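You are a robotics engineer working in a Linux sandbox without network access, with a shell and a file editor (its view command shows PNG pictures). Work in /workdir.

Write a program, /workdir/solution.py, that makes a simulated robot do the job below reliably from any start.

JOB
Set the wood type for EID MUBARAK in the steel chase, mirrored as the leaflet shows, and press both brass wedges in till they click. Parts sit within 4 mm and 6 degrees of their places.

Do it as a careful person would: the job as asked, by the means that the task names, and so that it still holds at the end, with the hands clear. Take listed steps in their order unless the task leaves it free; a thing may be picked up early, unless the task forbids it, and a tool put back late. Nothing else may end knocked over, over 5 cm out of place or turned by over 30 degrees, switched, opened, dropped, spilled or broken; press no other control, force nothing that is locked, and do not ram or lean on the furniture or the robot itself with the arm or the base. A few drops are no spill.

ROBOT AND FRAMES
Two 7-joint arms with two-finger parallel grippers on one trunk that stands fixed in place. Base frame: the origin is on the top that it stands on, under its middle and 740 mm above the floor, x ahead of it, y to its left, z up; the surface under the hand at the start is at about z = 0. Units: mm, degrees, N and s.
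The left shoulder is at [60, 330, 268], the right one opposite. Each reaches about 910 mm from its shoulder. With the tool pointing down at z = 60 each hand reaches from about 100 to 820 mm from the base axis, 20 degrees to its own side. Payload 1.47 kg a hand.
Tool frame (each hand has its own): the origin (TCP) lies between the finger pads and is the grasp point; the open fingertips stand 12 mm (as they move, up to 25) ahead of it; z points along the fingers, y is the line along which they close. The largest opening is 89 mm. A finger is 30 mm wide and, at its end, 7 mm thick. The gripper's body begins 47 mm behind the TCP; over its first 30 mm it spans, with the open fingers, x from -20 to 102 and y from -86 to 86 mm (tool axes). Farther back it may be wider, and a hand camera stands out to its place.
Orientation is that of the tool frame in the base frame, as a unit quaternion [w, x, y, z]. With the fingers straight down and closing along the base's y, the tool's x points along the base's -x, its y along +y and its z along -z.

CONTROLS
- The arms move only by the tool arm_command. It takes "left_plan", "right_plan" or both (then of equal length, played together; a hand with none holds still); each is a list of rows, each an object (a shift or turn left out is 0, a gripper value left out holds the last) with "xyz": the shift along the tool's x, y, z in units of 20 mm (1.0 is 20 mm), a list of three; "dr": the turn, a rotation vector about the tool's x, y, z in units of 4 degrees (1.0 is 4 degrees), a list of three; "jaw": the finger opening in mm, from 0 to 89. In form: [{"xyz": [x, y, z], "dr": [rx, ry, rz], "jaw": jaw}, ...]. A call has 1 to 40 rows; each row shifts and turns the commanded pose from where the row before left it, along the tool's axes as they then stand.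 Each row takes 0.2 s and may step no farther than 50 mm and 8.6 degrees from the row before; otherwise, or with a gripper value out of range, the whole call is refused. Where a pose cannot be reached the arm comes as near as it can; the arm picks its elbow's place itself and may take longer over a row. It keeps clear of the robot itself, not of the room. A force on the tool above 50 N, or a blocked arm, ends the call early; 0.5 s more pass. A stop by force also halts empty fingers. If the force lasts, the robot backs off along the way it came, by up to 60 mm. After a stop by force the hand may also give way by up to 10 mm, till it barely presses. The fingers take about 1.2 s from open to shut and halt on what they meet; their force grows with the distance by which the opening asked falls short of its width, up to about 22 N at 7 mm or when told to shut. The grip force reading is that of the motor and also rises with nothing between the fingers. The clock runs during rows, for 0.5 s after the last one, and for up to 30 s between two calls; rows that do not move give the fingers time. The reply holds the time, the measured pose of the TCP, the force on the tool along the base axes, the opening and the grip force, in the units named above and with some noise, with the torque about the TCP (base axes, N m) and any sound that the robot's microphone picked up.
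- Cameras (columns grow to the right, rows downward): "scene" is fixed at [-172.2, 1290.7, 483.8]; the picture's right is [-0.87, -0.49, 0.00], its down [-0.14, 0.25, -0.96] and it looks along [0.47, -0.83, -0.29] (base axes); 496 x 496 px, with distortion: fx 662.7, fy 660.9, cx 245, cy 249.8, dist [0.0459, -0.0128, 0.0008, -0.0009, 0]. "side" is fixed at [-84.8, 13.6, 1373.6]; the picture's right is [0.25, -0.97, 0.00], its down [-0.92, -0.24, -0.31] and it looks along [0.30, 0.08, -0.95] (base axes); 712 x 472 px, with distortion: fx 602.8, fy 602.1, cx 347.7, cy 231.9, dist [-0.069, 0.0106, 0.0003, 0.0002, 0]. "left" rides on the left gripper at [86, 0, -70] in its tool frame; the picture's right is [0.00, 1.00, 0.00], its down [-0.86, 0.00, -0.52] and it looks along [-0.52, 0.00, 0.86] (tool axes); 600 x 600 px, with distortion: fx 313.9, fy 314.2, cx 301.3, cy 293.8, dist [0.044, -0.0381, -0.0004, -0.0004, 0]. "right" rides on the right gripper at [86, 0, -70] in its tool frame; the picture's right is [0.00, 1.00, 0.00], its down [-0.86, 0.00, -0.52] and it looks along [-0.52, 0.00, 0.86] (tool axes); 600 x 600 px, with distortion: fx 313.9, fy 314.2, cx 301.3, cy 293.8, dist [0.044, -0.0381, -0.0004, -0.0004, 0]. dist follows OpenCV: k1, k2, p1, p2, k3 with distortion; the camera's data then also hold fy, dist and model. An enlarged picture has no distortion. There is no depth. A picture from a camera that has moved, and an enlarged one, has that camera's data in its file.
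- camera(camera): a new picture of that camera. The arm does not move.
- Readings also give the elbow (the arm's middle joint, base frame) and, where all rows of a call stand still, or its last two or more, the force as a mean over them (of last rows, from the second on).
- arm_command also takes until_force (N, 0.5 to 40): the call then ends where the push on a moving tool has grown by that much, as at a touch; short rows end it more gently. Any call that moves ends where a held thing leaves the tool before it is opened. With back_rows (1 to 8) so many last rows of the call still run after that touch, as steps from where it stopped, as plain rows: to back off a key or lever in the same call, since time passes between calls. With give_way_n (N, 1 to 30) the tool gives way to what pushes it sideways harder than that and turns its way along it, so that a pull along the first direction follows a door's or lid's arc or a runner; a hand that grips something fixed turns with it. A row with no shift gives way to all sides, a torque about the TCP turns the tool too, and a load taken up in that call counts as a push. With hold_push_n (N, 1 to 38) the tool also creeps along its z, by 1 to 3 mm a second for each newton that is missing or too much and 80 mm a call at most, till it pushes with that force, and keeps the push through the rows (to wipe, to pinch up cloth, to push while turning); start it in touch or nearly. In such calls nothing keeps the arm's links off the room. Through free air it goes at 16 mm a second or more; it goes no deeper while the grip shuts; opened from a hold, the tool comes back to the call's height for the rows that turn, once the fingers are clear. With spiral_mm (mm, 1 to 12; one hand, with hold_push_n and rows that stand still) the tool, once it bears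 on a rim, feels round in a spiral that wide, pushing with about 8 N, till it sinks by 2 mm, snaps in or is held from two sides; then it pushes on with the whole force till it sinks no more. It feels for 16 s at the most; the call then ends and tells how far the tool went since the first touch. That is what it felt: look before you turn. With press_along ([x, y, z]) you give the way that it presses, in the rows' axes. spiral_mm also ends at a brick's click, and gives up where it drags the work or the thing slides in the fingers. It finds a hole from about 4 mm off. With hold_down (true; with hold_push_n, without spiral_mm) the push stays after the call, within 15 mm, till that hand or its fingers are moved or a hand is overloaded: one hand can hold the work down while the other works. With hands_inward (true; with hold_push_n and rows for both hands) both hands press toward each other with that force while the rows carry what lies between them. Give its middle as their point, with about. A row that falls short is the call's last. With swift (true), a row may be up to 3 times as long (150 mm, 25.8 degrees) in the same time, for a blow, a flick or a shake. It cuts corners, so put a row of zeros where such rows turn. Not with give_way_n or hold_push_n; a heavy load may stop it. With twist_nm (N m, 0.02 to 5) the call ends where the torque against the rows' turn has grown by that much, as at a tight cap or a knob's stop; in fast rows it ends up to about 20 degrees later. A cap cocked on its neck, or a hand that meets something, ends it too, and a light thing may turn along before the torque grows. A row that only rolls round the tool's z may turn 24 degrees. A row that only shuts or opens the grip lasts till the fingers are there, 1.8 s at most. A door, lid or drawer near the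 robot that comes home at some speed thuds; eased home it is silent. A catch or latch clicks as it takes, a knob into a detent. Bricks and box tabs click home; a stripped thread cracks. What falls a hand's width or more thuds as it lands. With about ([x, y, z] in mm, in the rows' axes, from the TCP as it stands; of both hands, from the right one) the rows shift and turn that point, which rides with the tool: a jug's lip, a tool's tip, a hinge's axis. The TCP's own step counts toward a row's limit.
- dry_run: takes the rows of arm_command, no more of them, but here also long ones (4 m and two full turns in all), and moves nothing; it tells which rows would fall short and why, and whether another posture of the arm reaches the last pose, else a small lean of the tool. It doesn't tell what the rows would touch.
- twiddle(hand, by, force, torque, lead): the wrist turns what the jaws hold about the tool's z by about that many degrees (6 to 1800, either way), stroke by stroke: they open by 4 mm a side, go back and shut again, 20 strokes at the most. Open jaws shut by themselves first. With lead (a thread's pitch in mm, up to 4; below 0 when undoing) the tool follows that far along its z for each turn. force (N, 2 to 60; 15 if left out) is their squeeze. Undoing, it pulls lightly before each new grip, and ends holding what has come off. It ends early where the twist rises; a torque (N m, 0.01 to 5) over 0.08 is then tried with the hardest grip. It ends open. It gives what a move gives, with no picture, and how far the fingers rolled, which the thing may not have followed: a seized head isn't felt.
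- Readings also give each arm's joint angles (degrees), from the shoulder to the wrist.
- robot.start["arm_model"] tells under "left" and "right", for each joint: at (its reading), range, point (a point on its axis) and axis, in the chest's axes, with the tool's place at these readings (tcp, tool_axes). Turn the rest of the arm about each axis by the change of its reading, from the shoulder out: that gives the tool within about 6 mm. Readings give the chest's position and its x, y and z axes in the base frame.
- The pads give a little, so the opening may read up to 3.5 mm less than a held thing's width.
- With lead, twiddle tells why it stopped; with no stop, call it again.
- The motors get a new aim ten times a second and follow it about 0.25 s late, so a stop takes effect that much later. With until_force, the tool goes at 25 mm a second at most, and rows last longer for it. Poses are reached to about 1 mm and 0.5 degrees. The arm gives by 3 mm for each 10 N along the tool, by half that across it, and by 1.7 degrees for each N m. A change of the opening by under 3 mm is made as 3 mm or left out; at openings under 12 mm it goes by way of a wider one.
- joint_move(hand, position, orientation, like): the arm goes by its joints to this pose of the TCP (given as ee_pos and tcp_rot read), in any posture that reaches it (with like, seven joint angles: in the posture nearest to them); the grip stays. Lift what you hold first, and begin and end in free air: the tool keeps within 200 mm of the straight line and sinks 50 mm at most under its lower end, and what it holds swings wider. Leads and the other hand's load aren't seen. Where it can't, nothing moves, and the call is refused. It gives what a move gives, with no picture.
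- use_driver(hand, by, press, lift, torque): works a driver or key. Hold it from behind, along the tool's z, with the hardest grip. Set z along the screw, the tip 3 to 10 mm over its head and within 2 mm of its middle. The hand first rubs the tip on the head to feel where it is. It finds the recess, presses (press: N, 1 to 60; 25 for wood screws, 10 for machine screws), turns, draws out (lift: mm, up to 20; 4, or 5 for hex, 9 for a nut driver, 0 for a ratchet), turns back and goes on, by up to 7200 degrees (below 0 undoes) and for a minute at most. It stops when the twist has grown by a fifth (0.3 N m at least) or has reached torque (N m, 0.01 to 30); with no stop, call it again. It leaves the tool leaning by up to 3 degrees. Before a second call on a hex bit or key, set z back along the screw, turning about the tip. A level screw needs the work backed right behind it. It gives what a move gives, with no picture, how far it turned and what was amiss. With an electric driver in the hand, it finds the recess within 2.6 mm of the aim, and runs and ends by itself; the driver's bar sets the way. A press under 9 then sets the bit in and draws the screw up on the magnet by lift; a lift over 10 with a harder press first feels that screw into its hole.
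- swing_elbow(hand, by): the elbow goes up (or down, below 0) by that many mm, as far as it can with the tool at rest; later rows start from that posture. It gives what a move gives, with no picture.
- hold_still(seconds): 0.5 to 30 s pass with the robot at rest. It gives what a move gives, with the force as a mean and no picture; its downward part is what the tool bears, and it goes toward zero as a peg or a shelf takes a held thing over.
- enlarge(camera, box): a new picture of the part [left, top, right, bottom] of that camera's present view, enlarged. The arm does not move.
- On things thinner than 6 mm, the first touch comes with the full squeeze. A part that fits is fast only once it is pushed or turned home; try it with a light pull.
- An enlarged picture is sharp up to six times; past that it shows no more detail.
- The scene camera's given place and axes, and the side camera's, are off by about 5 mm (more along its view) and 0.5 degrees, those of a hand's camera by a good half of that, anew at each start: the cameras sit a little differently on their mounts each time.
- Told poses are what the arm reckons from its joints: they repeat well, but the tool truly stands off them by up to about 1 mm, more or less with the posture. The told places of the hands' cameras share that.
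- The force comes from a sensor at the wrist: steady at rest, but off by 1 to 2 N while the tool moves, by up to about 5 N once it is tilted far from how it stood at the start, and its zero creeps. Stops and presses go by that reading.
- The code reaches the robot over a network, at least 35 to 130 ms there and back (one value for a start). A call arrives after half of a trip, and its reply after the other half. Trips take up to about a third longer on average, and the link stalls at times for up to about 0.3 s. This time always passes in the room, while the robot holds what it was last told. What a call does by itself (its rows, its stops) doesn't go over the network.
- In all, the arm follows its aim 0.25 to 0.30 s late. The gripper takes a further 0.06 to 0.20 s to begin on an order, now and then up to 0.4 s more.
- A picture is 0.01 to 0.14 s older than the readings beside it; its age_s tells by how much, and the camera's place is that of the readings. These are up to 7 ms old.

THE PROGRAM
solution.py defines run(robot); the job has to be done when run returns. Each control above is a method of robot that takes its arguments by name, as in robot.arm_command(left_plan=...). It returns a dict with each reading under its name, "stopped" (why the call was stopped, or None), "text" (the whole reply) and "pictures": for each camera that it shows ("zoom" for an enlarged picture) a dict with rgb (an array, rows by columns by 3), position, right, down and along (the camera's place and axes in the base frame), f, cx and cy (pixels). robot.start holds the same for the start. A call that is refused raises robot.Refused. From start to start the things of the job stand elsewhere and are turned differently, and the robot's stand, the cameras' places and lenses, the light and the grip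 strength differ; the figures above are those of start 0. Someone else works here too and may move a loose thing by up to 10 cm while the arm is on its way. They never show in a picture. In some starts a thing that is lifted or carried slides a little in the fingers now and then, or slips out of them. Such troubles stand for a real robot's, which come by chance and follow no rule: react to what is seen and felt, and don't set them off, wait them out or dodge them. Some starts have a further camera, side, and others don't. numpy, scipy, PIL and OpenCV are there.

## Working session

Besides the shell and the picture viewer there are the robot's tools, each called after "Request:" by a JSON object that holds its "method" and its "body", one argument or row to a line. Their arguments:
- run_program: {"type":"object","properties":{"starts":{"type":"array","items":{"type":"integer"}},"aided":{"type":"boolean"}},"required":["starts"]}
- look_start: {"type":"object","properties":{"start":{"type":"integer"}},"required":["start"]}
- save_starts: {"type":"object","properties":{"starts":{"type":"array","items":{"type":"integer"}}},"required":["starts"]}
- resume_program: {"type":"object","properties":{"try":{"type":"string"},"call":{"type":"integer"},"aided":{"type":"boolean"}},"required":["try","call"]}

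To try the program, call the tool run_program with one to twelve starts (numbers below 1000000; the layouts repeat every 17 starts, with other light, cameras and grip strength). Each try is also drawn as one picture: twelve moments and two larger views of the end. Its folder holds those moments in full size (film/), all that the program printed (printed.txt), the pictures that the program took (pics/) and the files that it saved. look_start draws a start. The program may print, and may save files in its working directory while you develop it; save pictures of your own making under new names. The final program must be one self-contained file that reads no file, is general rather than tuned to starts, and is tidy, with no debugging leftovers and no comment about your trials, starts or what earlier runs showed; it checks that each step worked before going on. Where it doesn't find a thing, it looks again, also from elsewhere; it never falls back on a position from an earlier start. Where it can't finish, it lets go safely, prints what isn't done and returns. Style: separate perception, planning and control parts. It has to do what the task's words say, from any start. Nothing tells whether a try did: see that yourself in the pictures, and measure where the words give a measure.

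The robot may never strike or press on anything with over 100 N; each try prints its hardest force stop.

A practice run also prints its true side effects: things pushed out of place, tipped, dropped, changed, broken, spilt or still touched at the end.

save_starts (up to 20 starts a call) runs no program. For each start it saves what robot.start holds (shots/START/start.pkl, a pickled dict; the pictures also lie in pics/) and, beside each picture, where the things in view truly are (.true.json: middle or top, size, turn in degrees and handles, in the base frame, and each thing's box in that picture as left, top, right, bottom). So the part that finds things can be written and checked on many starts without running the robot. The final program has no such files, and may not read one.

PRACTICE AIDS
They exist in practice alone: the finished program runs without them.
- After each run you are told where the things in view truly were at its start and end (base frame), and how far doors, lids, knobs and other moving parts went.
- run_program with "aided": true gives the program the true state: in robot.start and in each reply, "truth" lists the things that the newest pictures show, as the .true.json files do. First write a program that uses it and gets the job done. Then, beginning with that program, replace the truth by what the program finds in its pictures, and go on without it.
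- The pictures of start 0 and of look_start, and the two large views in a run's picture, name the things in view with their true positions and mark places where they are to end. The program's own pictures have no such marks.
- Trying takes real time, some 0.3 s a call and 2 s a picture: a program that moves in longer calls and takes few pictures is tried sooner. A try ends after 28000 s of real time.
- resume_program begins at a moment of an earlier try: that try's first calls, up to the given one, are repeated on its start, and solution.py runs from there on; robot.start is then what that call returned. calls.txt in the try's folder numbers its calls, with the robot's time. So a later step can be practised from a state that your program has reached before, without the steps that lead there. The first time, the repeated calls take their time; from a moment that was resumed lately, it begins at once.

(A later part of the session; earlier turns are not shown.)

```bash
cd /workdir && cat src/21_space.py src/22_steps.py
```

```text
# ---- Free space, and ways through it ----

JOINT_SPEED = 46.0
WALL_BEHIND_LEAFLET = 190.0


def between(start, end, step=25.0, long_way=False):
    """Poses from the start (left out) to the end, on a straight line."""
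    twist = turn_vector(end @ inverse(start))
    half = np.radians(np.linalg.norm(twist)) / 2
    yaw = 2 * np.degrees(np.arctan2(np.sin(half) * unit(twist)[2], np.cos(half)))
    lean = turn_vector(turn(Z, -yaw) @ end @ inverse(start))
    yaw -= 360 * np.sign(yaw) * long_way
    count = int(np.ceil(max(distance(start, end) / step, np.hypot(yaw, np.linalg.norm(lean)) / 8, 1e-3)))
    parts = np.arange(1, count + 1) / count
    poses = np.repeat(start[None], count, 0)
    poses[:, :3, :3] = spin(Z, parts * yaw) @ spin(lean, parts) @ start[:3, :3]
    poses[:, :3, 3] += np.outer(parts, end[:3, 3] - start[:3, 3])
    return poses


def ball_gaps(balls, others):
    apart = np.sqrt(np.maximum(np.sum(balls[..., :, None, :3] ** 2, -1) + np.sum(others[..., None, :, :3] ** 2, -1)
                               - 2 * balls[..., :3] @ others[..., :3].swapaxes(-1, -2), 0))
    return (apart - balls[..., :, None, 3] - others[..., None, :, 3]).min((-1, -2))


def backdrop(leaflet):
    """Boxes for the leaflet on its stand and for the wall behind it, each with the gap to keep."""
    width, height = LEAFLET_SIZE
    sheet = leaflet @ turn(X, -LEAFLET_LEAN) @ shift(0, 60, height / 2)
    wall = leaflet @ shift(0, WALL_BEHIND_LEAFLET + 1000, 0)
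    return [(Box(sheet, np.array([width / 2, 60, height / 2])), 9.0), (Box(wall, np.array([4000, 1000, 4000])), 25.0)]


class Space:
    """The room that one arm has. Its measures tell the slack in mm; below zero something is too near."""

    def __init__(self, arm, tall, low, balls, opening=FULL_OPENING, load=None):
        self.arm, self.tall, self.low, self.balls = arm, tall, low, balls
        self.hand = np.vstack([BODY_BALLS, finger_balls(opening)])
        self.load = None if load is None else np.pad(corners(load), ((0, 0), (0, 1)))

    def hand_slack(self, poses, loaded=False):
        hand = np.vstack([self.hand, self.load]) if loaded and self.load is not None else self.hand
        balls = placed_balls(poses, hand)
        centres, radii = balls[..., :3], balls[..., 3]
        bulky = np.minimum(radii, 4)
        slack = centres[..., 2] - radii - bulky - 2
        for box, gap in self.tall:
            slack = np.minimum(slack, box_distance(box, centres) - radii - gap)
        near = centres[..., 2] - radii < 60
        if near.any():
            points, margins, least = centres[near], radii[near] + bulky[near] + 1, slack[near]
            around = Box(shift(*(points.max(0) + points.min(0)) / 2), np.ptp(points, axis=0) / 2 + 60)
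            for box in self.low:
                if box_distance(around, box.pose[:3, 3]) < np.linalg.norm(box.half):
                    least = np.minimum(least, box_distance(box, points) - margins)
            slack[near] = least
        return np.minimum(slack.min(-1), ball_gaps(balls, np.vstack([self.balls, self.arm.column])) - 6)

    def arm_slack(self, postures):
        balls = self.arm.balls(postures)
        centres, radii = balls[..., :3], balls[..., 3]
        slack = centres[..., 2] - radii - 45
        for box, gap in self.tall:
            slack = np.minimum(slack, box_distance(box, centres) - radii - gap - 12)
        outer = np.concatenate([placed_balls(self.arm.forward(postures)[0], BODY_BALLS), balls[..., -4:, :]], -2)
        return np.min([slack.min(-1), ball_gaps(balls, self.balls) - 10, ball_gaps(outer, balls[..., :4, :]) + 5,
                       ball_gaps(balls[..., -6:, :], self.arm.column)], 0)

    def slack(self, postures):
        return np.minimum(self.arm_slack(postures), self.hand_slack(self.arm.forward(postures)[0], True))

    def stances(self, pose, onward=(), most=14):
        """Postures at a pose from which the arm can also go on through the onward poses, with those that
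        it ends in and the costs."""
        postures = self.arm.postures(pose)
        costs = self.arm.discomfort(postures) if len(postures) else np.zeros(0)
        if len(postures):
            costs[self.arm_slack(postures) < 0] = np.inf
        chosen = []
        while len(chosen) < most and costs.min(initial=np.inf) < 25:
            chosen.append(postures[costs.argmin()])
            costs[np.abs(postures - chosen[-1]).max(1) < 18] = np.inf
        if not chosen:
            return np.zeros((0, 7)), np.zeros((0, 7)), np.zeros(0)
        way, through = self.arm.follow(np.array(chosen), [pose, *onward])
        through &= self.arm_slack(way).min(1) > 0
        first, last = way[through, 0], way[through, -1]
        return first, last, (self.arm.discomfort(way[:, 0]) + self.arm.discomfort(way[:, -1]))[through] / 2

    def can_follow(self, posture, poses):
        way, through = self.arm.follow(posture[None], poses)
        return through[0] and self.arm_slack(way).min() > min(-5, self.arm_slack(posture) - 5)

    def level_route(self, posture, start, goal, onward):
        """Tool poses that lead to the goal without a change of posture, and leave the arm able to go on."""
        least = min(4, self.hand_slack(np.array([start, goal]), True).min() - 1)
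        outward = unit(((start + goal)[:3, 3] / 2 - self.arm.shoulder) * (1, 1, 0))
        routes = []
        for long_way in (False, True)[:1 + (angle_between(start, goal) > 70)]:
            for bulge in (0 * Z, 30 * Z, 60 * X, 70 * outward, -60 * X + 30 * Z, 130 * X, 150 * outward, 110 * Z):
                poses = between(start, goal, 34, long_way)
                poses[:, :3, 3] += np.outer(np.sin(np.pi * np.arange(1, len(poses) + 1) / len(poses)), bulge)
                if len(poses) * 14 < np.linalg.norm(bulge) or self.hand_slack(poses, True).min() < least:
                    continue
                way, through = self.arm.follow(posture[None], [*poses, *onward])
                if through[0] and self.arm_slack(way).min() > min(0, self.arm_slack(posture) - 2):
                    routes.append((0.2 * len(poses) + self.arm.discomfort(way[0, -1]), poses))
                    break
        return min(routes, key=lambda route: route[0], default=(np.inf, None))

    def joint_way_is_free(self, start, end, least):
        parts = np.linspace(0, 1, int(np.abs(end - start).max() / 4) + 3)
        postures = start + np.outer(parts, end - start)
        places = self.arm.forward(postures)[0][:, :3, 3]
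        way = unit(places[-1] - places[0])
        astray = places - places[0] - np.outer(np.clip((places - places[0]) @ way, 0, (places[-1] - places[0]) @ way), way)
        if np.linalg.norm(astray, axis=1).max() > 170 or places[:, 2].min() < min(places[[0, -1], 2]) - 35:
            return False
        from_ends = np.minimum(parts, 1 - parts) * np.abs(end - start).max()
        return bool(np.all(self.slack(postures) > least + np.minimum(0.5 * from_ends, 14)))

    def joint_route(self, start, goal, avoid=()):
        """Postures to pass by joint moves on the way to the goal, itself the last; None if none are found."""
        nodes = [start, goal]
        for posture, offset in itertools.product((start, goal), (90 * Z, 180 * Z, 120 * Z + 80 * X, 120 * Z - 80 * X)):
            pose = self.arm.forward(posture)[0]
            way, through = self.arm.follow(posture[None], between(pose, shift(*offset) @ pose, 40))
            nodes += list(way[through, -1])
        for part in (0, 0.25, 0.5, 0.75, 1):
            middle = start + part * (goal - start)
            tucked = np.array([middle[0], -25, 0, 120, 0, 85, middle[6]])
            nodes += [middle + share * (tucked - middle) for share in (0, 0.35, 1) if share or 0 < part < 1]
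        chance = np.random.default_rng(len(avoid))
        nodes += list(start + chance.uniform(0, 1, (24, 1)) * (goal - start) + chance.normal(0, 25, (24, 7)))
        nodes = np.array(nodes)
        slack = self.slack(nodes)
        least = min(slack[0] - 1, slack[1] - 1, 0)
        nodes = nodes[(np.arange(len(nodes)) < 2) | (slack > least + 8) & (self.arm.spare(nodes) > 8)]
        times = np.abs(nodes[:, None] - nodes).max(-1) / JOINT_SPEED + 1
        queue, reached = [(0.0, 0.0, [0])], set()
        while queue:
            _, spent, route = heapq.heappop(queue)
            last, ends = route[-1], nodes[route[-2:]]
            if last in reached or len(route) > 1 and (
                    any(np.abs(ends - refused).max() < 8 for refused in avoid) or not self.joint_way_is_free(*ends, least)):
                continue
            if last == 1:
                return nodes[route[1:]]
            reached.add(last)
            for k in set(range(len(nodes))) - reached:
                heapq.heappush(queue, (spent + times[last, k] + times[k, 1] * (k != 1), spent + times[last, k], route + [k]))
        return None


# ---- Grasps, and the steps that bring a part to its place ----

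SIDES = ("left", "right")
DOWNWARD = np.diag([-1.0, 1.0, -1.0, 1.0])
HOVER, LIFT, CLEAR_HEIGHT, SIDE_GAP = 72.0, 44.0, 64.0, 3.5
Grasp = namedtuple("Grasp", "pose width opening")
Step = namedtuple("Step", "cost side grasp goal final posture key")


def lean_of(poses):
    return np.degrees(np.arccos(np.clip(-poses[..., 2, 2], -1, 1)))


def grasps_across(kind, axis, heading, flip):
    """Tool poses in a part's frame that close across one of its axes and come from one heading round that
    axis, with their costs. They differ in how deep and how far aside they hold it."""
    half = HALF[kind]
    closing, above = np.eye(3)[axis], np.eye(3)[1 if axis == 2 else 2]
    ahead = -apply(turn(closing, heading), above)
    across = closing * (-1 if flip else 1)
    axes = np.column_stack([np.cross(across, ahead), across, ahead])
    usual = 13 - half[2]
    depth, aside = grid(usual + np.array([0, 2, 4.5, 7]), np.arange(-12, 12.1, 1.0)).reshape(-1, 2).T
    tips = np.outer(aside, axes[:, 0]) - np.outer(depth, ahead)
    face = grid(*[np.arange(0.75 - h, h, 1.5) if k != axis else [0] for k, h in enumerate(half)]).reshape(-1, 3)
    face = face[face[:, 2] < half[2] - RELIEF * (kind != "wedge")]
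    on_pad = (face - tips[:, None]) @ axes
    area = np.sum((np.abs(on_pad[..., 0]) < FINGER_HALF_WIDTH) & (on_pad[..., 2] < 0), 1) * 1.5 ** 2
    poses = np.repeat(pose_of(axes=axes)[None], len(tips), 0)
    poses[:, :3, 3] = tips - tip_reach(2 * half[axis]) * ahead
    costs = 0.1 * np.abs(aside) + 0.4 * (depth - usual) + 100 / np.maximum(area, 1)
    return poses[area > 55], costs[area > 55]


def approach_of(tool):
    """The poses from the grasp back to where the hand hovers and looks."""
    return between(tool, tool @ shift(z=-HOVER))


def lift_of(tool, height=LIFT):
    return between(tool, shift(z=height) @ tool)


def entry_of(kind, goal):
    """Where a part goes down into its slot, before it is slid home."""
    return goal @ shift(x=-SIDE_GAP * (kind != "wedge"))


class Planner:
    """Chooses what the arms do, from what the scene holds and where the arms are."""

    def __init__(self, start, scene, postures):
        self.arms = {side: Arm(start, side) for side in SIDES}
        self.scene, self.postures = scene, postures

    def robot_balls(self, side, posture):
        arm = self.arms[side]
        hand = np.vstack([BODY_BALLS, [(0, y, z, 32) for y in (-50, 0, 50) for z in (-5, -45)]])
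        return np.vstack([arm.column, arm.balls(posture), placed_balls(arm.forward(posture)[0], hand)])

    def space(self, side, opening=FULL_OPENING, without=None, load=None, beside_parked=False):
        other = SIDES[1 - SIDES.index(side)]
        posture = self.parking(other)[0] if beside_parked else self.postures[other]
        return Space(self.arms[side], backdrop(self.scene.leaflet), self.scene.boxes(without),
                     np.vstack([MAST_BALLS, self.robot_balls(other, posture)]), opening, load)

    def parking(self, side):
        """Folded postures that face away from the work, the best first."""
        postures = np.array([(-heading, -25, 0, 125, 0, 80, np.clip(self.postures[side][6], -140, 140))
                             for heading in (80, 60, 100, 120, 135, 150, 40)], float)
        space = Space(self.arms[side], backdrop(self.scene.leaflet), [], MAST_BALLS)
        return postures[np.argsort(-np.minimum(space.slack(postures), 10), kind="stable")]

    def is_parked(self, side):
        return np.abs(self.postures[side] - self.parking(side)[0])[:6].max() < 15

    def effort(self, side, postures):
        """About how long it takes until this arm is in each of the postures."""
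        other = SIDES[1 - SIDES.index(side)]
        return np.abs(postures - self.postures[side]).max(-1) / JOINT_SPEED + 4 * (not self.is_parked(other))

    def look(self, poses, sides=SIDES, costs=None):
        """The side and posture that take a hand most easily to one of the poses, with the pose's index."""
        options = []
        for side in sides:
            space = self.space(side, beside_parked=True)
            for k in np.flatnonzero(space.hand_slack(np.array(poses)) > 12):
                postures, _, discomfort = space.stances(poses[k], most=6)
                totals = discomfort + self.effort(side, postures) + (0 if costs is None else costs[k])
                options += [(total, side, posture, k) for total, posture in zip(totals, postures)]
        return [option[1:] for option in sorted(options, key=lambda option: option[0])]

    def holds(self, part, axes, rest):
        """The ways to hold a part that suit both how it lies and how it is to rest, the cheapest first."""
        found = []
        for axis, heading in itertools.product(axes, range(0, 360, 15)):
            ahead = -apply(turn(np.eye(3)[axis], heading), np.eye(3)[1 if axis == 2 else 2])
            leans = [np.degrees(np.arccos(np.clip(-pose[2, :3] @ ahead, -1, 1))) for pose in (part.pose, rest)]
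            if max(leans) < 62 and min(leans) < 47:
                found += [((leans[0] / 22) ** 2 + (leans[1] / 22) ** 2, (axis, heading, flip)) for flip in (0, 1)]
        return sorted(found)

    def steps(self, part, goals, final, axes, refused):
        """Steps that take a part to one of the goals in one go. The goals share their way up."""
        found = []
        for lean_cost, hold in self.holds(part, axes, goals[0]):
            if lean_cost > min((step.cost for step in found), default=np.inf) - 4:
                break
            poses, costs = grasps_across(part.kind, *hold)
            width = 2 * HALF[part.kind][hold[0]]
            for side in SIDES:
                if len(poses) and (side, hold, final) not in refused:
                    found += self.steps_with(side, part, poses, costs + lean_cost, width, goals, final, hold)
        return sorted(found, key=lambda step: step.cost)

    def steps_with(self, side, part, poses, costs, width, goals, final, hold):
        if distance(part.pose, shift(*self.arms[side].shoulder)) > 900:
            return []
        wide, narrow, shut = (self.space(side, width + room, part, beside_parked=True) for room in (13, 7, 0))
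        slacks = [space.hand_slack(part.pose @ poses) for space in (wide, narrow)]
        roomy = slacks[0] > np.minimum(slacks[1] - 1, 2)
        slack = np.minimum(np.where(roomy, *slacks), shut.hand_slack(part.pose @ poses) + 1)
        costs = np.where(slack > 0, costs + 0.4 * np.maximum(3 - slack, 0) + 1.0 * ~roomy, np.inf)
        steps, picks = [], {}
        for rank, goal in enumerate(goals):
            if len(steps) >= 3 or not np.isfinite(costs.min()):
                break
            slack = np.minimum(shut.hand_slack(goal @ poses), narrow.hand_slack(goal @ poses))
            totals = np.where(slack > (0 if final else 1), costs + 0.8 * np.maximum(0.8 - slack, 0), np.inf)
            k = totals.argmin()
            if not np.isfinite(totals[k]):
                continue
            pick, put = part.pose @ poses[k], goal @ poses[k]
            if k not in picks:
                free = narrow.hand_slack(np.vstack([approach_of(pick), lift_of(pick)])).min() > 0
                picks[k] = narrow.stances(pick, approach_of(pick)) if free else ([], [], [])
            low, high, pick_costs = picks[k]
            if not len(low):
                break
            there, _, put_costs = narrow.stances(put, lift_of(put, LIFT + 20))
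            if len(there) and narrow.hand_slack(lift_of(put)).min() > 0:
                onward = (np.abs(low[:, None] - there).max(-1) / 30 + put_costs).min(1)
                total = totals[k] + pick_costs + self.effort(side, high) + onward + 0.05 * rank
                grasp = Grasp(poses[k], width, width + (13 if roomy[k] else 7))
                steps.append(Step(total.min(), side, grasp, goal, final, high[total.argmin()], (side, hold, final)))
        return steps

    def spots(self, part):
        """Free places on the table between the things, the handiest first."""
        places = TABLE[::2, ::2].reshape(-1, 3)
        places = places[self.scene.is_on_table(places)]
        room = np.min([box_distance(box, places) for box in self.scene.boxes(part) + [backdrop(self.scene.leaflet)[0][0]]]
                      + [np.linalg.norm(places, axis=1) - 110], 0)
        chase = self.scene.chase[:3, 3]
        awkward = [np.abs(np.linalg.norm((p - arm.shoulder)[..., :2], axis=-1) - 400).clip(100) / 100
                   for p in (places, chase) for arm in self.arms.values()]
        costs = (np.minimum(awkward[0] + awkward[2], awkward[1] + awkward[3]) * 2 - np.minimum(room, 80) / 20
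                 + np.linalg.norm(places - chase, axis=1) / 250 + np.linalg.norm(places - part.pose[:3, 3], axis=1) / 400)
        costs[room < np.linalg.norm(HALF[part.kind][:2]) + 10] = np.inf
        chosen = []
        while len(chosen) < 8 and costs.min(initial=np.inf) < np.inf:
            chosen.append(places[costs.argmin()])
            costs[np.linalg.norm(places - chosen[-1], axis=1) < 60] = np.inf
        return chosen

    def next_step(self, part, goal, refused=()):
        """The step that sets a part at its goal or else, where none does, one that puts it down better."""
        direct = self.steps(part, [goal], True, [1], refused)
        if direct and direct[0].cost < 30:
            return direct[0]
        upright = part.pose[2, 2] > -0.5
        ups = [Z] if upright else [X, -X, Y, -Y]
        for up in ups + [upper_axis(part.pose)]:
            rest = level(part.pose, up)
            axes = [k for k in (1, 0, 2) if not up[k] and abs(part.pose[2, k]) < 0.6 and (k < 2 or part.kind == "wedge")]
            for spot in self.spots(part):
                goals = [shift(*spot[:2], np.abs(up) @ HALF[part.kind]) @ turn(Z, yaw) @ rest
                         for yaw in (0, 40, -40, 80, -80, 120, -120, 160, -160)]
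                for step in self.steps(part, goals, False, axes, refused)[:3]:
                    if up[2] < 1 or self.can_set(part, step.goal, goal):
                        return step
        return direct[0] if direct else None

    def can_set(self, part, pose, goal):
        real, part.pose = part.pose, pose
        steps = self.steps(part, [goal], True, [1], ())
        part.pose = real
        return bool(steps) and steps[0].cost < 28

    def pressing(self, wedge):
        """The side, and the posture above and the pose at which shut fingertips touch a wedge's top; or None."""
        top = apply(wedge.pose, HALF["wedge"] * Z)
        options = []
        for side, flip, lean in itertools.product(SIDES, (0, 180), (0, 10, -10, 28, -28)):
            axes = flat(0, 0, 0, yaw_of(self.scene.chase)) @ turn(Y, lean) @ turn(Z, flip) @ DOWNWARD
            edge = turn(Z, flip)[:3, :3] @ X * FINGER_HALF_WIDTH * (1 if lean >= 0 else -1)
            aside = apply(turn(Z, yaw_of(self.scene.chase)), X * (0 if lean else HALF["wedge"][0] - 2.5))
            touch = shift(*top + aside) @ axes @ shift(edge[0], 0, -tip_reach(0))
            space = self.space(side, 0, wedge, beside_parked=True)
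            if space.hand_slack(touch[None])[0] > -0.5:
                _, postures, costs = space.stances(touch, lift_of(touch, CLEAR_HEIGHT))
                costs = costs + self.effort(side, postures) + (lean / 5) ** 2
                options += [(cost, side, (posture, touch)) for cost, posture in zip(costs, postures)]
        return min(options, key=lambda option: option[0])[1:] if options else None


def looking(eye, heading, slant, mount):
    """The tool pose that puts a hand's camera at the eye, looking down with a slant toward a heading."""
    axes = turn(Z, heading) @ DOWNWARD @ turn(Y, np.degrees(np.arctan2(-mount[0, 2], mount[2, 2])) - slant)
    return shift(*eye) @ axes @ shift(*-mount[:3, 3])


def survey_poses(unseen, height, mount, tried):
    """Tool poses from which a hand's camera sees much that is unseen, and costs for seeing less."""
    offsets = grid(*[np.arange(-50, 51) * TABLE_STEP] * 2, [0])[:, :, 0]
    options = []
    for heading in range(0, 360, 45):
        ahead, aside, _ = np.moveaxis(apply(turn(Z, -heading), offsets), -1, 0) / (height - 20)
        view = (ahead > -0.38) & (ahead < 0.55) & (np.abs(aside) < 0.72 + 0.25 * ahead)
        gains = cv2.filter2D(unseen.astype(np.float32), -1, view.astype(np.float32), borderType=cv2.BORDER_CONSTANT)
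        options += [(gain, place, heading) for gain, place in zip(gains[::11, ::11].ravel(), TABLE[::11, ::11].reshape(-1, 3))]
    options = sorted((option for option in options if option[0] > 0.01 * unseen.sum() + 1), key=lambda option: -option[0])
    options = options[:30] + options[30:300:9]
    poses = [(looking(place + height * Z, heading, 17, mount), 16 * (1 - gain / options[0][0])) for gain, place, heading in options]
    poses = [(pose, cost) for pose, cost in poses
             if all(distance(pose, old) > 100 or angle_between(pose, old) > 60 for old in tried)]
    return [pose for pose, _ in poses], [cost for _, cost in poses]


def end_views(pose, mount, tried):
    """Tool poses from which a hand's camera sees a wedge's tapered profile, and costs for seeing it less well."""
    length = np.degrees(np.arctan2(pose[1, 1], pose[0, 1]))
    views = []
    for end, askew, (slant, cost), roll in itertools.product((0, 180), (0, 25, -25), ((38, 0), (28, 1)), (0, 90, -90)):
        heading = length + end + askew
        sight = apply(turn(Z, heading) @ turn(Y, -slant), -Z)
        tool = looking(pose[:3, 3] - 215 * sight, heading + roll, 20 if roll else slant + 6, mount)
        if all(distance(tool, old) > 70 for old in tried):
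            views.append((tool, cost + abs(askew) / 12 + abs(roll) / 45))
    return [tool for tool, _ in views], [cost for _, cost in views]
```

```bash
cd /workdir && cat src/30_control.py src/40_job.py
```

```text
# ======================================================================================
# Control
# ======================================================================================

class Hands:
    """The two arms with their grippers and cameras. Moves give the reason for a stop, or None."""

    def __init__(self, robot):
        self.robot = robot
        self.postures, self.sounds = {}, []
        self.note(robot.start)
        self.aims = {side: self.tool(side) for side in SIDES}
        self.lenses = {side: robot.start["pictures"][side] for side in SIDES}
        self.told_mounts = {side: inverse(self.tool(side)) @ Picture.told_pose(self.lenses[side]) for side in SIDES}
        self.mounts = dict(self.told_mounts)

    def note(self, reply):
        self.reply = reply
        self.postures.update({side: np.array(reply[side + "_joint angles"]) for side in SIDES})
        if reply.get("heard"):
            self.sounds.append(str(reply["heard"]))
        return reply.get("stopped")

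    def tool(self, side):
        quaternion = np.roll(self.reply[side + "_tcp_rot"], -1)
        return pose_of(self.reply[side + "_ee_pos"], Rotation.from_quat(quaternion).as_matrix())

    def opening(self, side):
        return self.reply[side + "_opening"]

    def holds(self, side, width):
        return -4.5 < self.opening(side) - width < 2.5

    def calibrate(self, side, shots):
        """Finds the camera's true place on its hand from the open fingers in its pictures."""
        pictures = [Picture(shot, self.told_mounts[side]) for shot in shots]
        found = fit(pictures, finger_rims(), np.eye(4), (4, 4, 4, 0.02, 0.02, 0.02), 6.0)
        if share(found) > 0.7:
            self.mounts[side] = shift(*-found.pose[:3, 3]) @ self.told_mounts[side]
        return share(found) > 0.7

    def shoot(self, camera):
        return self.robot.camera(camera=camera)["pictures"][camera]

    def as_picture(self, side, shot):
        tool = self.tool(side)
        return Picture(shot, tool @ self.mounts[side], hand_boxes(tool, self.opening(side)))

    def picture(self, side, middle=None, radius=None):
        """A picture from a hand's camera: all that it sees, or enlarged to this radius round a point."""
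        if middle is None:
            return self.as_picture(side, self.shoot(side))
        view = Picture(self.lenses[side], self.tool(side) @ self.mounts[side])
        half = int(np.clip(radius / view.pixel_size(middle), 50, view.size.min() / 2))
        column, row = np.clip(view.project(middle), half, view.size - half).astype(int).tolist()
        reply = self.robot.enlarge(camera=side, box=[column - half, row - half, column + half, row + half])
        return self.as_picture(side, reply["pictures"]["zoom"])

    def rows(self, side, poses):
        rows, last = [], self.aims[side]
        for pose in poses:
            for stage in between(last, pose, 45):
                change, last = inverse(last) @ stage, stage
                rows.append({"xyz": (change[:3, 3] / 20).tolist(), "dr": (turn_vector(change) / 4).tolist()})
        return rows

    def can_follow(self, side, poses):
        reply = self.robot.dry_run(**{side + "_plan": self.rows(side, poses)[:40]})
        return not any("fall short" in key for key in reply)

    def follow(self, side, poses, jaw=None, until_force=None):
        rows = self.rows(side, poses)
        if jaw is not None:
            rows[0]["jaw"] = float(jaw)
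        options = {} if until_force is None else {"until_force": until_force}
        stop = None
        while rows and not stop:
            stop = self.note(self.robot.arm_command(**{side + "_plan": rows[:40]}, **options))
            rows = rows[40:]
        tool = self.tool(side)
        if stop or distance(tool, poses[-1]) > 3 or angle_between(tool, poses[-1]) > 2.5:
            self.aims[side] = tool
            return stop or "fell short"
        self.aims[side] = poses[-1]
        return None

    def joint_move(self, side, pose, posture):
        quaternion = np.roll(Rotation.from_matrix(pose[:3, :3]).as_quat(), 1)
        try:
            stop = self.note(self.robot.joint_move(hand=side, position=pose[:3, 3].tolist(),
                                                   orientation=quaternion.tolist(), like=posture.tolist()))
        except self.robot.Refused:
            return "refused"
        arrived = not stop and distance(self.tool(side), pose) < 3
        self.aims[side] = pose if arrived else self.tool(side)
        return None if arrived else stop or "fell short"

    def set_jaw(self, side, opening):
        return self.note(self.robot.arm_command(**{side + "_plan": [{"jaw": float(np.clip(opening, 0, FULL_OPENING))}]}))


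# ======================================================================================
# The job
# ======================================================================================

TOUCH_FORCE, PRESS_FORCES = 6.0, (30.0, 39.0)
RELEASE_ROOM = 8.0


class CannotFinish(Exception):
    pass


class Job:
    def __init__(self, robot):
        self.start = robot.start
        self.hands = Hands(robot)
        self.scene = Scene()
        self.planner = Planner(robot.start, self.scene, self.hands.postures)
        self.clicked = []

    # ---- Getting about ----

    def travel(self, side, posture, pose=None, load=None):
        """Takes an arm to a posture by joint moves; tells whether it got there."""
        arm, avoid = self.planner.arms[side], []
        for _ in range(5):
            space = self.planner.space(side, self.hands.opening(side), load=load)
            route = space.joint_route(self.hands.postures[side], posture, avoid)
            if route is None:
                return False
            for via in route:
                before, last = self.hands.postures[side], np.array_equal(via, posture)
                stop = self.hands.joint_move(side, pose if last and pose is not None else arm.forward(via)[0], via)
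                if stop == "refused":
                    avoid.append(np.array([before, via]))
                    break
                if stop or last:
                    return not stop
                if np.abs(self.hands.postures[side] - via).max() > 10:
                    break
        return False

    def park(self, side):
        return self.planner.is_parked(side) or any(self.travel(side, posture) for posture in self.planner.parking(side)[:2])

    def reach(self, side, posture, pose):
        """Brings an empty hand to a pose, with the other arm out of its way."""
        self.park(SIDES[1 - SIDES.index(side)])
        if np.abs(self.hands.postures[side] - posture).max() < 20:
            poses = between(self.hands.aims[side], pose)
            if self.planner.space(side, self.hands.opening(side)).hand_slack(poses).min() > 3:
                if not self.hands.follow(side, poses):
                    return True
        return self.travel(side, posture, pose)

    def reach_any(self, poses, costs=None, sides=SIDES):
        """Brings a hand to one of the poses; gives its side and the pose's index, or None."""
        for side, posture, k in self.planner.look(poses, sides, costs)[:4]:
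            if self.reach(side, posture, poses[k]):
                return side, k
        return None

    def carry(self, side, part, above, put):
        """Takes a held part to the pose above its place, level where the arm can."""
        hands, width = self.hands, self.hands.opening(side)
        load = body(part.kind, inverse(hands.aims[side]) @ part.pose)
        space = self.planner.space(side, width, load=load)
        cost, poses = space.level_route(hands.postures[side], hands.aims[side], above, between(above, put))
        if cost < 20 and hands.can_follow(side, [*poses, put]):
            arrived = not hands.follow(side, poses)
        else:
            higher = shift(z=25) @ above
            _, postures, costs = space.stances(put, between(put, higher))
            costs = costs + self.planner.effort(side, postures)
            arrived = not hands.follow(side, lift_of(hands.aims[side], 25)) and any(
                hands.holds(side, width) and self.travel(side, postures[k], higher, load) for k in np.argsort(costs)[:3])
            arrived = arrived and not hands.follow(side, [above])
        part.pose = hands.aims[side] @ load.pose
        return arrived

    # ---- Looking ----

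    def well_seen(self, picture, steepest=50.0):
        balls = [np.vstack([arm.column, arm.balls(self.hands.postures[side])]) for side, arm in self.planner.arms.items()]
        balls += [b for side in SIDES for b in [placed_balls(self.hands.tool(side), BODY_BALLS)]
                  if np.linalg.norm(b[:, :3] - picture.eye, axis=1).min() > 30]
        return self.scene.well_seen(picture, np.vstack([MAST_BALLS, *balls]), steepest)

    def inspect(self, side, place, radius=85.0):
        """Takes a sharp picture round a place and brings the scene up to date with it."""
        picture = self.hands.picture(side, place, radius)
        self.scene.follow_chase(picture)
        self.scene.take_in(picture, self.well_seen(picture, 62))
        return picture

    def scan(self, side, picture):
        """Looks closer at what may be unknown parts in a wide picture; gives the cells that it covers."""
        scene, mask = self.scene, self.well_seen(picture)
        scene.follow_chase(picture, search=True)
        left, misses = mask.copy(), 0
        while misses < 2 and not scene.is_complete():
            spots = scene.unknown_spots(picture, left)
            if not spots:
                break
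            count, place = len(scene.parts), spots[0][1]
            self.inspect(side, place)
            left &= np.linalg.norm((TABLE - place)[..., :2], axis=-1) > 30
            misses += len(scene.parts) <= count
        return mask

    def search(self, unseen, found, height, pictures=None):
        """Looks over the table from a height, where most is unseen, until something is found."""
        unseen, tried = unseen.copy(), []
        enough = 0.015 * unseen.sum()
        while not found() and unseen.sum() > enough and len(tried) < 12:
            poses, costs = survey_poses(unseen, height, self.hands.mounts["left"], tried)
            choice = self.reach_any(poses, costs) if poses else None
            if choice is None:
                break
            tried.append(poses[choice[1]])
            picture = self.hands.picture(choice[0])
            unseen[self.scan(choice[0], picture)] = 0
            if pictures is not None:
                pictures.append(picture)
        return found()

    def likely_cells(self, near=None):
        """Weights for where on the table to look first: round a place, else before the leaflet."""
        reach = np.min([np.linalg.norm((TABLE - arm.shoulder)[..., :2], axis=-1) for arm in self.planner.arms.values()], 0)
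        cells = self.scene.open_table() & (reach > 75) & (reach < 800) & (np.linalg.norm(TABLE, axis=-1) > 80)
        if near is not None:
            return cells * (np.linalg.norm((TABLE - near)[..., :2], axis=-1) < 150) * 1.0
        x, y, _ = np.moveaxis(apply(inverse(self.scene.leaflet), TABLE), -1, 0)
        return cells * (TABLE[..., 0] > 60) * (np.abs(x) < 470) * (y > -470) * (y < 130) * 1.0

    def find_leaflet(self):
        """Calibrates the hands' cameras and finds the leaflet, raising and tilting the hands if need be."""
        hands, shots = self.hands, self.start["pictures"]
        fixed = [Picture(shot) for name, shot in shots.items() if name not in SIDES]
        taken = {side: [shots[side]] for side in SIDES}
        pictures = []
        for tilt, yaw in ((0, 0), (22, 0), (0, 35), (0, -70)):
            for side in SIDES:
                if tilt or yaw:
                    aim = hands.aims[side]
                    hands.follow(side, [shift(z=2 * tilt) @ shift(*aim[:3, 3]) @ turn(Z, yaw) @ pose_of(axes=aim[:3, :3]) @ turn(Y, -tilt)])
                    taken[side].append(hands.shoot(side))
                hands.calibrate(side, taken[side])
                pictures.append(hands.as_picture(side, taken[side][-1]))
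            self.scene.leaflet = find_leaflet(fixed + pictures)
            if self.scene.leaflet is not None:
                return pictures
        raise CannotFinish("the leaflet was not found")

    def survey(self):
        scene = self.scene
        pictures = self.find_leaflet()
        unseen = self.likely_cells()
        for side, picture in zip(SIDES, pictures[-2:]):
            unseen[self.scan(side, picture)] = 0
        self.search(unseen, lambda: False, 370, pictures)
        self.find(lambda: scene.chase is not None, "the chase")
        pose, matches = refine_leaflet(pictures, scene.leaflet)
        if matches.max() > 0.5:
            scene.leaflet = pose
        scene.boards = find_boards(pictures, scene.open_table() & ~scene.over_chase(TABLE, 4))

    def find(self, found, name, near=None):
        """Searches near a place first, then all over the table and from lower down."""
        if near is not None and self.search(self.likely_cells(near), found, 260):
            return
        for height in (330, 250):
            if self.search(self.likely_cells(), found, height):
                return
        raise CannotFinish(name + " was not found")

    def study_wedge(self, wedge):
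        """Looks along a wedge's length until it is sure which end is the tapered one."""
        tried = []
        while not wedge.sure and len(tried) < 3 and wedge in self.scene.parts:
            poses, costs = end_views(wedge.pose, self.hands.mounts["left"], tried)
            choice = self.reach_any(poses, costs)
            if choice is None:
                return
            tried.append(poses[choice[1]])
            picture = self.inspect(choice[0], wedge.pose[:3, 3], 55)
            if wedge in self.scene.parts:
                self.scene.find_taper(picture, wedge)

    # ---- Moving a part ----

    def pick(self, part, step):
        """Looks at a part from above it, grips and lifts it. Gives None when it holds it, else what was amiss."""
        hands, side, grasp = self.hands, step.side, step.grasp
        expected = part.pose
        if not self.reach(side, step.posture, approach_of(expected @ grasp.pose)[-1]):
            return "unreachable"
        self.inspect(side, expected[:3, 3])
        if part not in self.scene.parts or distance(part.pose, expected) > 9 or angle_between(part.pose, expected) > 9:
            return "elsewhere"
        pick = part.pose @ grasp.pose
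        way_in = approach_of(pick)[::-1][1:].tolist() + [pick]
        way_in = np.array(way_in)
        if self.planner.space(side, grasp.opening, part).hand_slack(way_in).min() < -0.8:
            return "elsewhere"
        if not hands.can_follow(side, [*way_in, *lift_of(pick)]):
            return "unreachable"
        if abs(hands.opening(side) - grasp.opening) > 2:
            hands.set_jaw(side, grasp.opening)
        hands.follow(side, way_in, until_force=TOUCH_FORCE)
        if distance(hands.tool(side), pick) < 2.5:
            hands.set_jaw(side, grasp.width - 10)
            if hands.holds(side, grasp.width):
                part.pose, part.held = hands.aims[side] @ inverse(grasp.pose), True
                hands.follow(side, lift_of(hands.aims[side], self.lift_height(part)))
                part.pose = hands.aims[side] @ inverse(grasp.pose)
                return None
            hands.set_jaw(side, grasp.opening)
        hands.follow(side, approach_of(hands.aims[side]))
        return "missed"

    def lift_height(self, part):
        return max(LIFT + CHASE_FLOOR - lowest(part.kind, part.pose), 20)

    def put(self, part, step, slot):
        """Takes a held part to the step's goal and lowers it there; tells whether it stands there."""
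        hands, scene, side = self.hands, self.scene, step.side
        in_hand, misses = inverse(step.grasp.pose), 0
        goal_in_chase = inverse(scene.chase) @ step.goal

        def poses():
            goal = scene.chase @ goal_in_chase if step.final else step.goal
            entry = entry_of(part.kind, goal) if step.final else goal
            return shift(z=LIFT) @ entry @ inverse(in_hand), entry @ inverse(in_hand), goal @ inverse(in_hand)

        for _ in range(6):
            above, entry, home = poses()
            if not hands.holds(side, step.grasp.width) or not self.carry(side, part, above, entry):
                return False
            picture = hands.picture(side)
            tool = hands.tool(side)
            part.pose = tool @ in_hand
            if scene.follow_held(picture, part, tool):
                in_hand = inverse(tool) @ part.pose
            part.pose = hands.aims[side] @ in_hand
            if step.final and not scene.follow_chase(picture, search=True) and not self.find_chase_holding(side, part):
                return False
            above, entry, home = poses()
            if distance(above, hands.aims[side]) > 10 or angle_between(above, hands.aims[side]) > 12:
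                continue
            sink = 1.0 if not step.final else -1.2 if part.kind == "wedge" else -0.8
            bottom = shift(z=-sink) @ entry
            hands.follow(side, [shift(z=LIFT - 8) @ entry, *between(shift(z=LIFT - 8) @ entry, bottom, 3)], until_force=TOUCH_FORCE)
            part.pose = hands.aims[side] @ in_hand
            if not hands.holds(side, step.grasp.width):
                return False
            if hands.tool(side)[2, 3] - entry[2, 3] < (4.5 if part.kind == "wedge" else 2.5):
                if step.final and part.kind != "wedge":
                    slid = shift(*(home - entry)[:3, 3] * (1 + 0.3 / SIDE_GAP)) @ bottom
                    hands.follow(side, between(hands.aims[side], slid, 1.5), until_force=TOUCH_FORCE)
                    part.pose = hands.aims[side] @ in_hand
                return True
            misses += 1
            hands.follow(side, [shift(z=above[2, 3] - hands.aims[side][2, 3]) @ hands.aims[side]])
            part.pose = hands.aims[side] @ in_hand
        return False

    def find_chase_holding(self, side, part):
        """Looks for the chase from higher up, with a part in the hand."""
        hands = self.hands
        in_hand = inverse(hands.aims[side]) @ part.pose
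        for _ in range(2):
            higher = lift_of(hands.aims[side], 90)
            if not self.planner.space(side).can_follow(hands.postures[side], higher) or hands.follow(side, higher):
                return False
            part.pose = hands.aims[side] @ in_hand
            if self.scene.follow_chase(hands.picture(side), search=True):
                return True
        return False

    def put_aside(self, part, step):
        """Lowers a held part onto a free spot, as it hangs."""
        hands, side = self.hands, step.side
        in_hand = inverse(hands.aims[side]) @ part.pose
        up = upper_axis(part.pose)
        for spot in self.planner.spots(part):
            put = shift(*spot[:2], np.abs(up) @ HALF[part.kind]) @ level(part.pose, up) @ inverse(in_hand)
            if not hands.holds(side, step.grasp.width):
                return
            if self.planner.space(side, step.grasp.opening).hand_slack(put[None])[0] > 0:
                if self.carry(side, part, shift(z=LIFT) @ put, put):
                    hands.follow(side, between(hands.aims[side], shift(z=-1.5) @ put, 5), until_force=TOUCH_FORCE)
                    part.pose = hands.aims[side] @ in_hand
                    return

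    def take_step(self, part, step, slot):
        """Carries out a step and looks at where the part is then. Gives what was amiss, or None."""
        hands, scene, side = self.hands, self.scene, step.side
        amiss = self.pick(part, step)
        if amiss:
            return amiss
        if not self.put(part, step, slot):
            amiss = "unreachable"
            self.put_aside(part, step)
        part.held = False
        if not hands.holds(side, step.grasp.width):
            scene.parts.remove(part)
            amiss = "lost"
        hands.set_jaw(side, step.grasp.width + RELEASE_ROOM)
        hands.follow(side, lift_of(hands.aims[side], CLEAR_HEIGHT))
        self.inspect(side, part.pose[:3, 3] * (1, 1, 0) + 15 * Z, 110)
        return amiss

    # ---- Filling the chase ----

    def sits(self, part, slot):
        offset, angle = self.scene.misfit(part, slot)
        allowed = (2.8, 2.0, 4.0) if part.kind == "wedge" else (2.3, 2.0, 2.0)
        return bool(np.all(np.abs(offset - 0.5 * X * (part.kind != "wedge")) < allowed)) and angle < 4.5

    def fill(self, slot):
        """Brings a part of the slot's kind into it."""
        scene, refused, last_seen = self.scene, [], None
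        for _ in range(14):
            if not scene.loose(slot.kind):
                self.find(lambda: bool(scene.loose(slot.kind)), "the " + slot.kind, last_seen)
            goal = scene.chase @ slot.pose
            part = min(scene.loose(slot.kind), key=lambda loose: distance(loose.pose, goal))
            last_seen = part.pose[:3, 3]
            if self.sits(part, slot):
                part.slot = slot
                return
            if not part.sure:
                self.study_wedge(part)
                if part not in scene.parts:
                    continue
            step = self.planner.next_step(part, goal, refused)
            if step is None:
                break
            if self.take_step(part, step, slot) == "unreachable":
                refused.append(step.key)
            last_seen = part.pose[:3, 3]
        raise CannotFinish("the " + slot.kind + " could not be set")

    def press(self, slot):
        """Presses a wedge home with the shut fingertips until it clicks."""
        hands, wedge = self.hands, self.scene.in_slot(slot)
        for force in PRESS_FORCES:
            side, pose = self.planner.pressing(wedge) or (None, None)
            if side is None:
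                break
            posture, touch = pose
            hands.set_jaw(side, 0)
            if not self.reach(side, posture, lift_of(touch, CLEAR_HEIGHT)[-1]):
                continue
            heard = len(hands.sounds)
            near = shift(z=5) @ touch
            if not hands.follow(side, between(hands.aims[side], near), until_force=TOUCH_FORCE):
                hands.follow(side, between(near, shift(z=-4 - 0.3 * force) @ touch, 1), until_force=force)
            hands.follow(side, [lift_of(touch, CLEAR_HEIGHT)[-1]], jaw=47)
            if any(word in sound for sound in hands.sounds[heard:] for word in ("snap", "click")):
                self.clicked.append(slot)
                return
        raise CannotFinish("a wedge did not click")

    def run(self):
        self.survey()
        for slot in SLOTS:
            self.fill(slot)
            if slot.kind == "wedge":
                self.press(slot)

    def report(self):
        missing = [slot.kind for slot in SLOTS if self.scene.in_slot(slot) is None]
        return "not set: %s; wedges that clicked: %d of %d" % (", ".join(missing) or "nothing", len(self.clicked), len(LINES))


def run(robot):
    job = Job(robot)
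    try:
        job.run()
        print("Done: the type is set and both wedges have clicked.")
    except CannotFinish as reason:
        print("Not finished, as %s (%s)." % (reason, job.report()))
```

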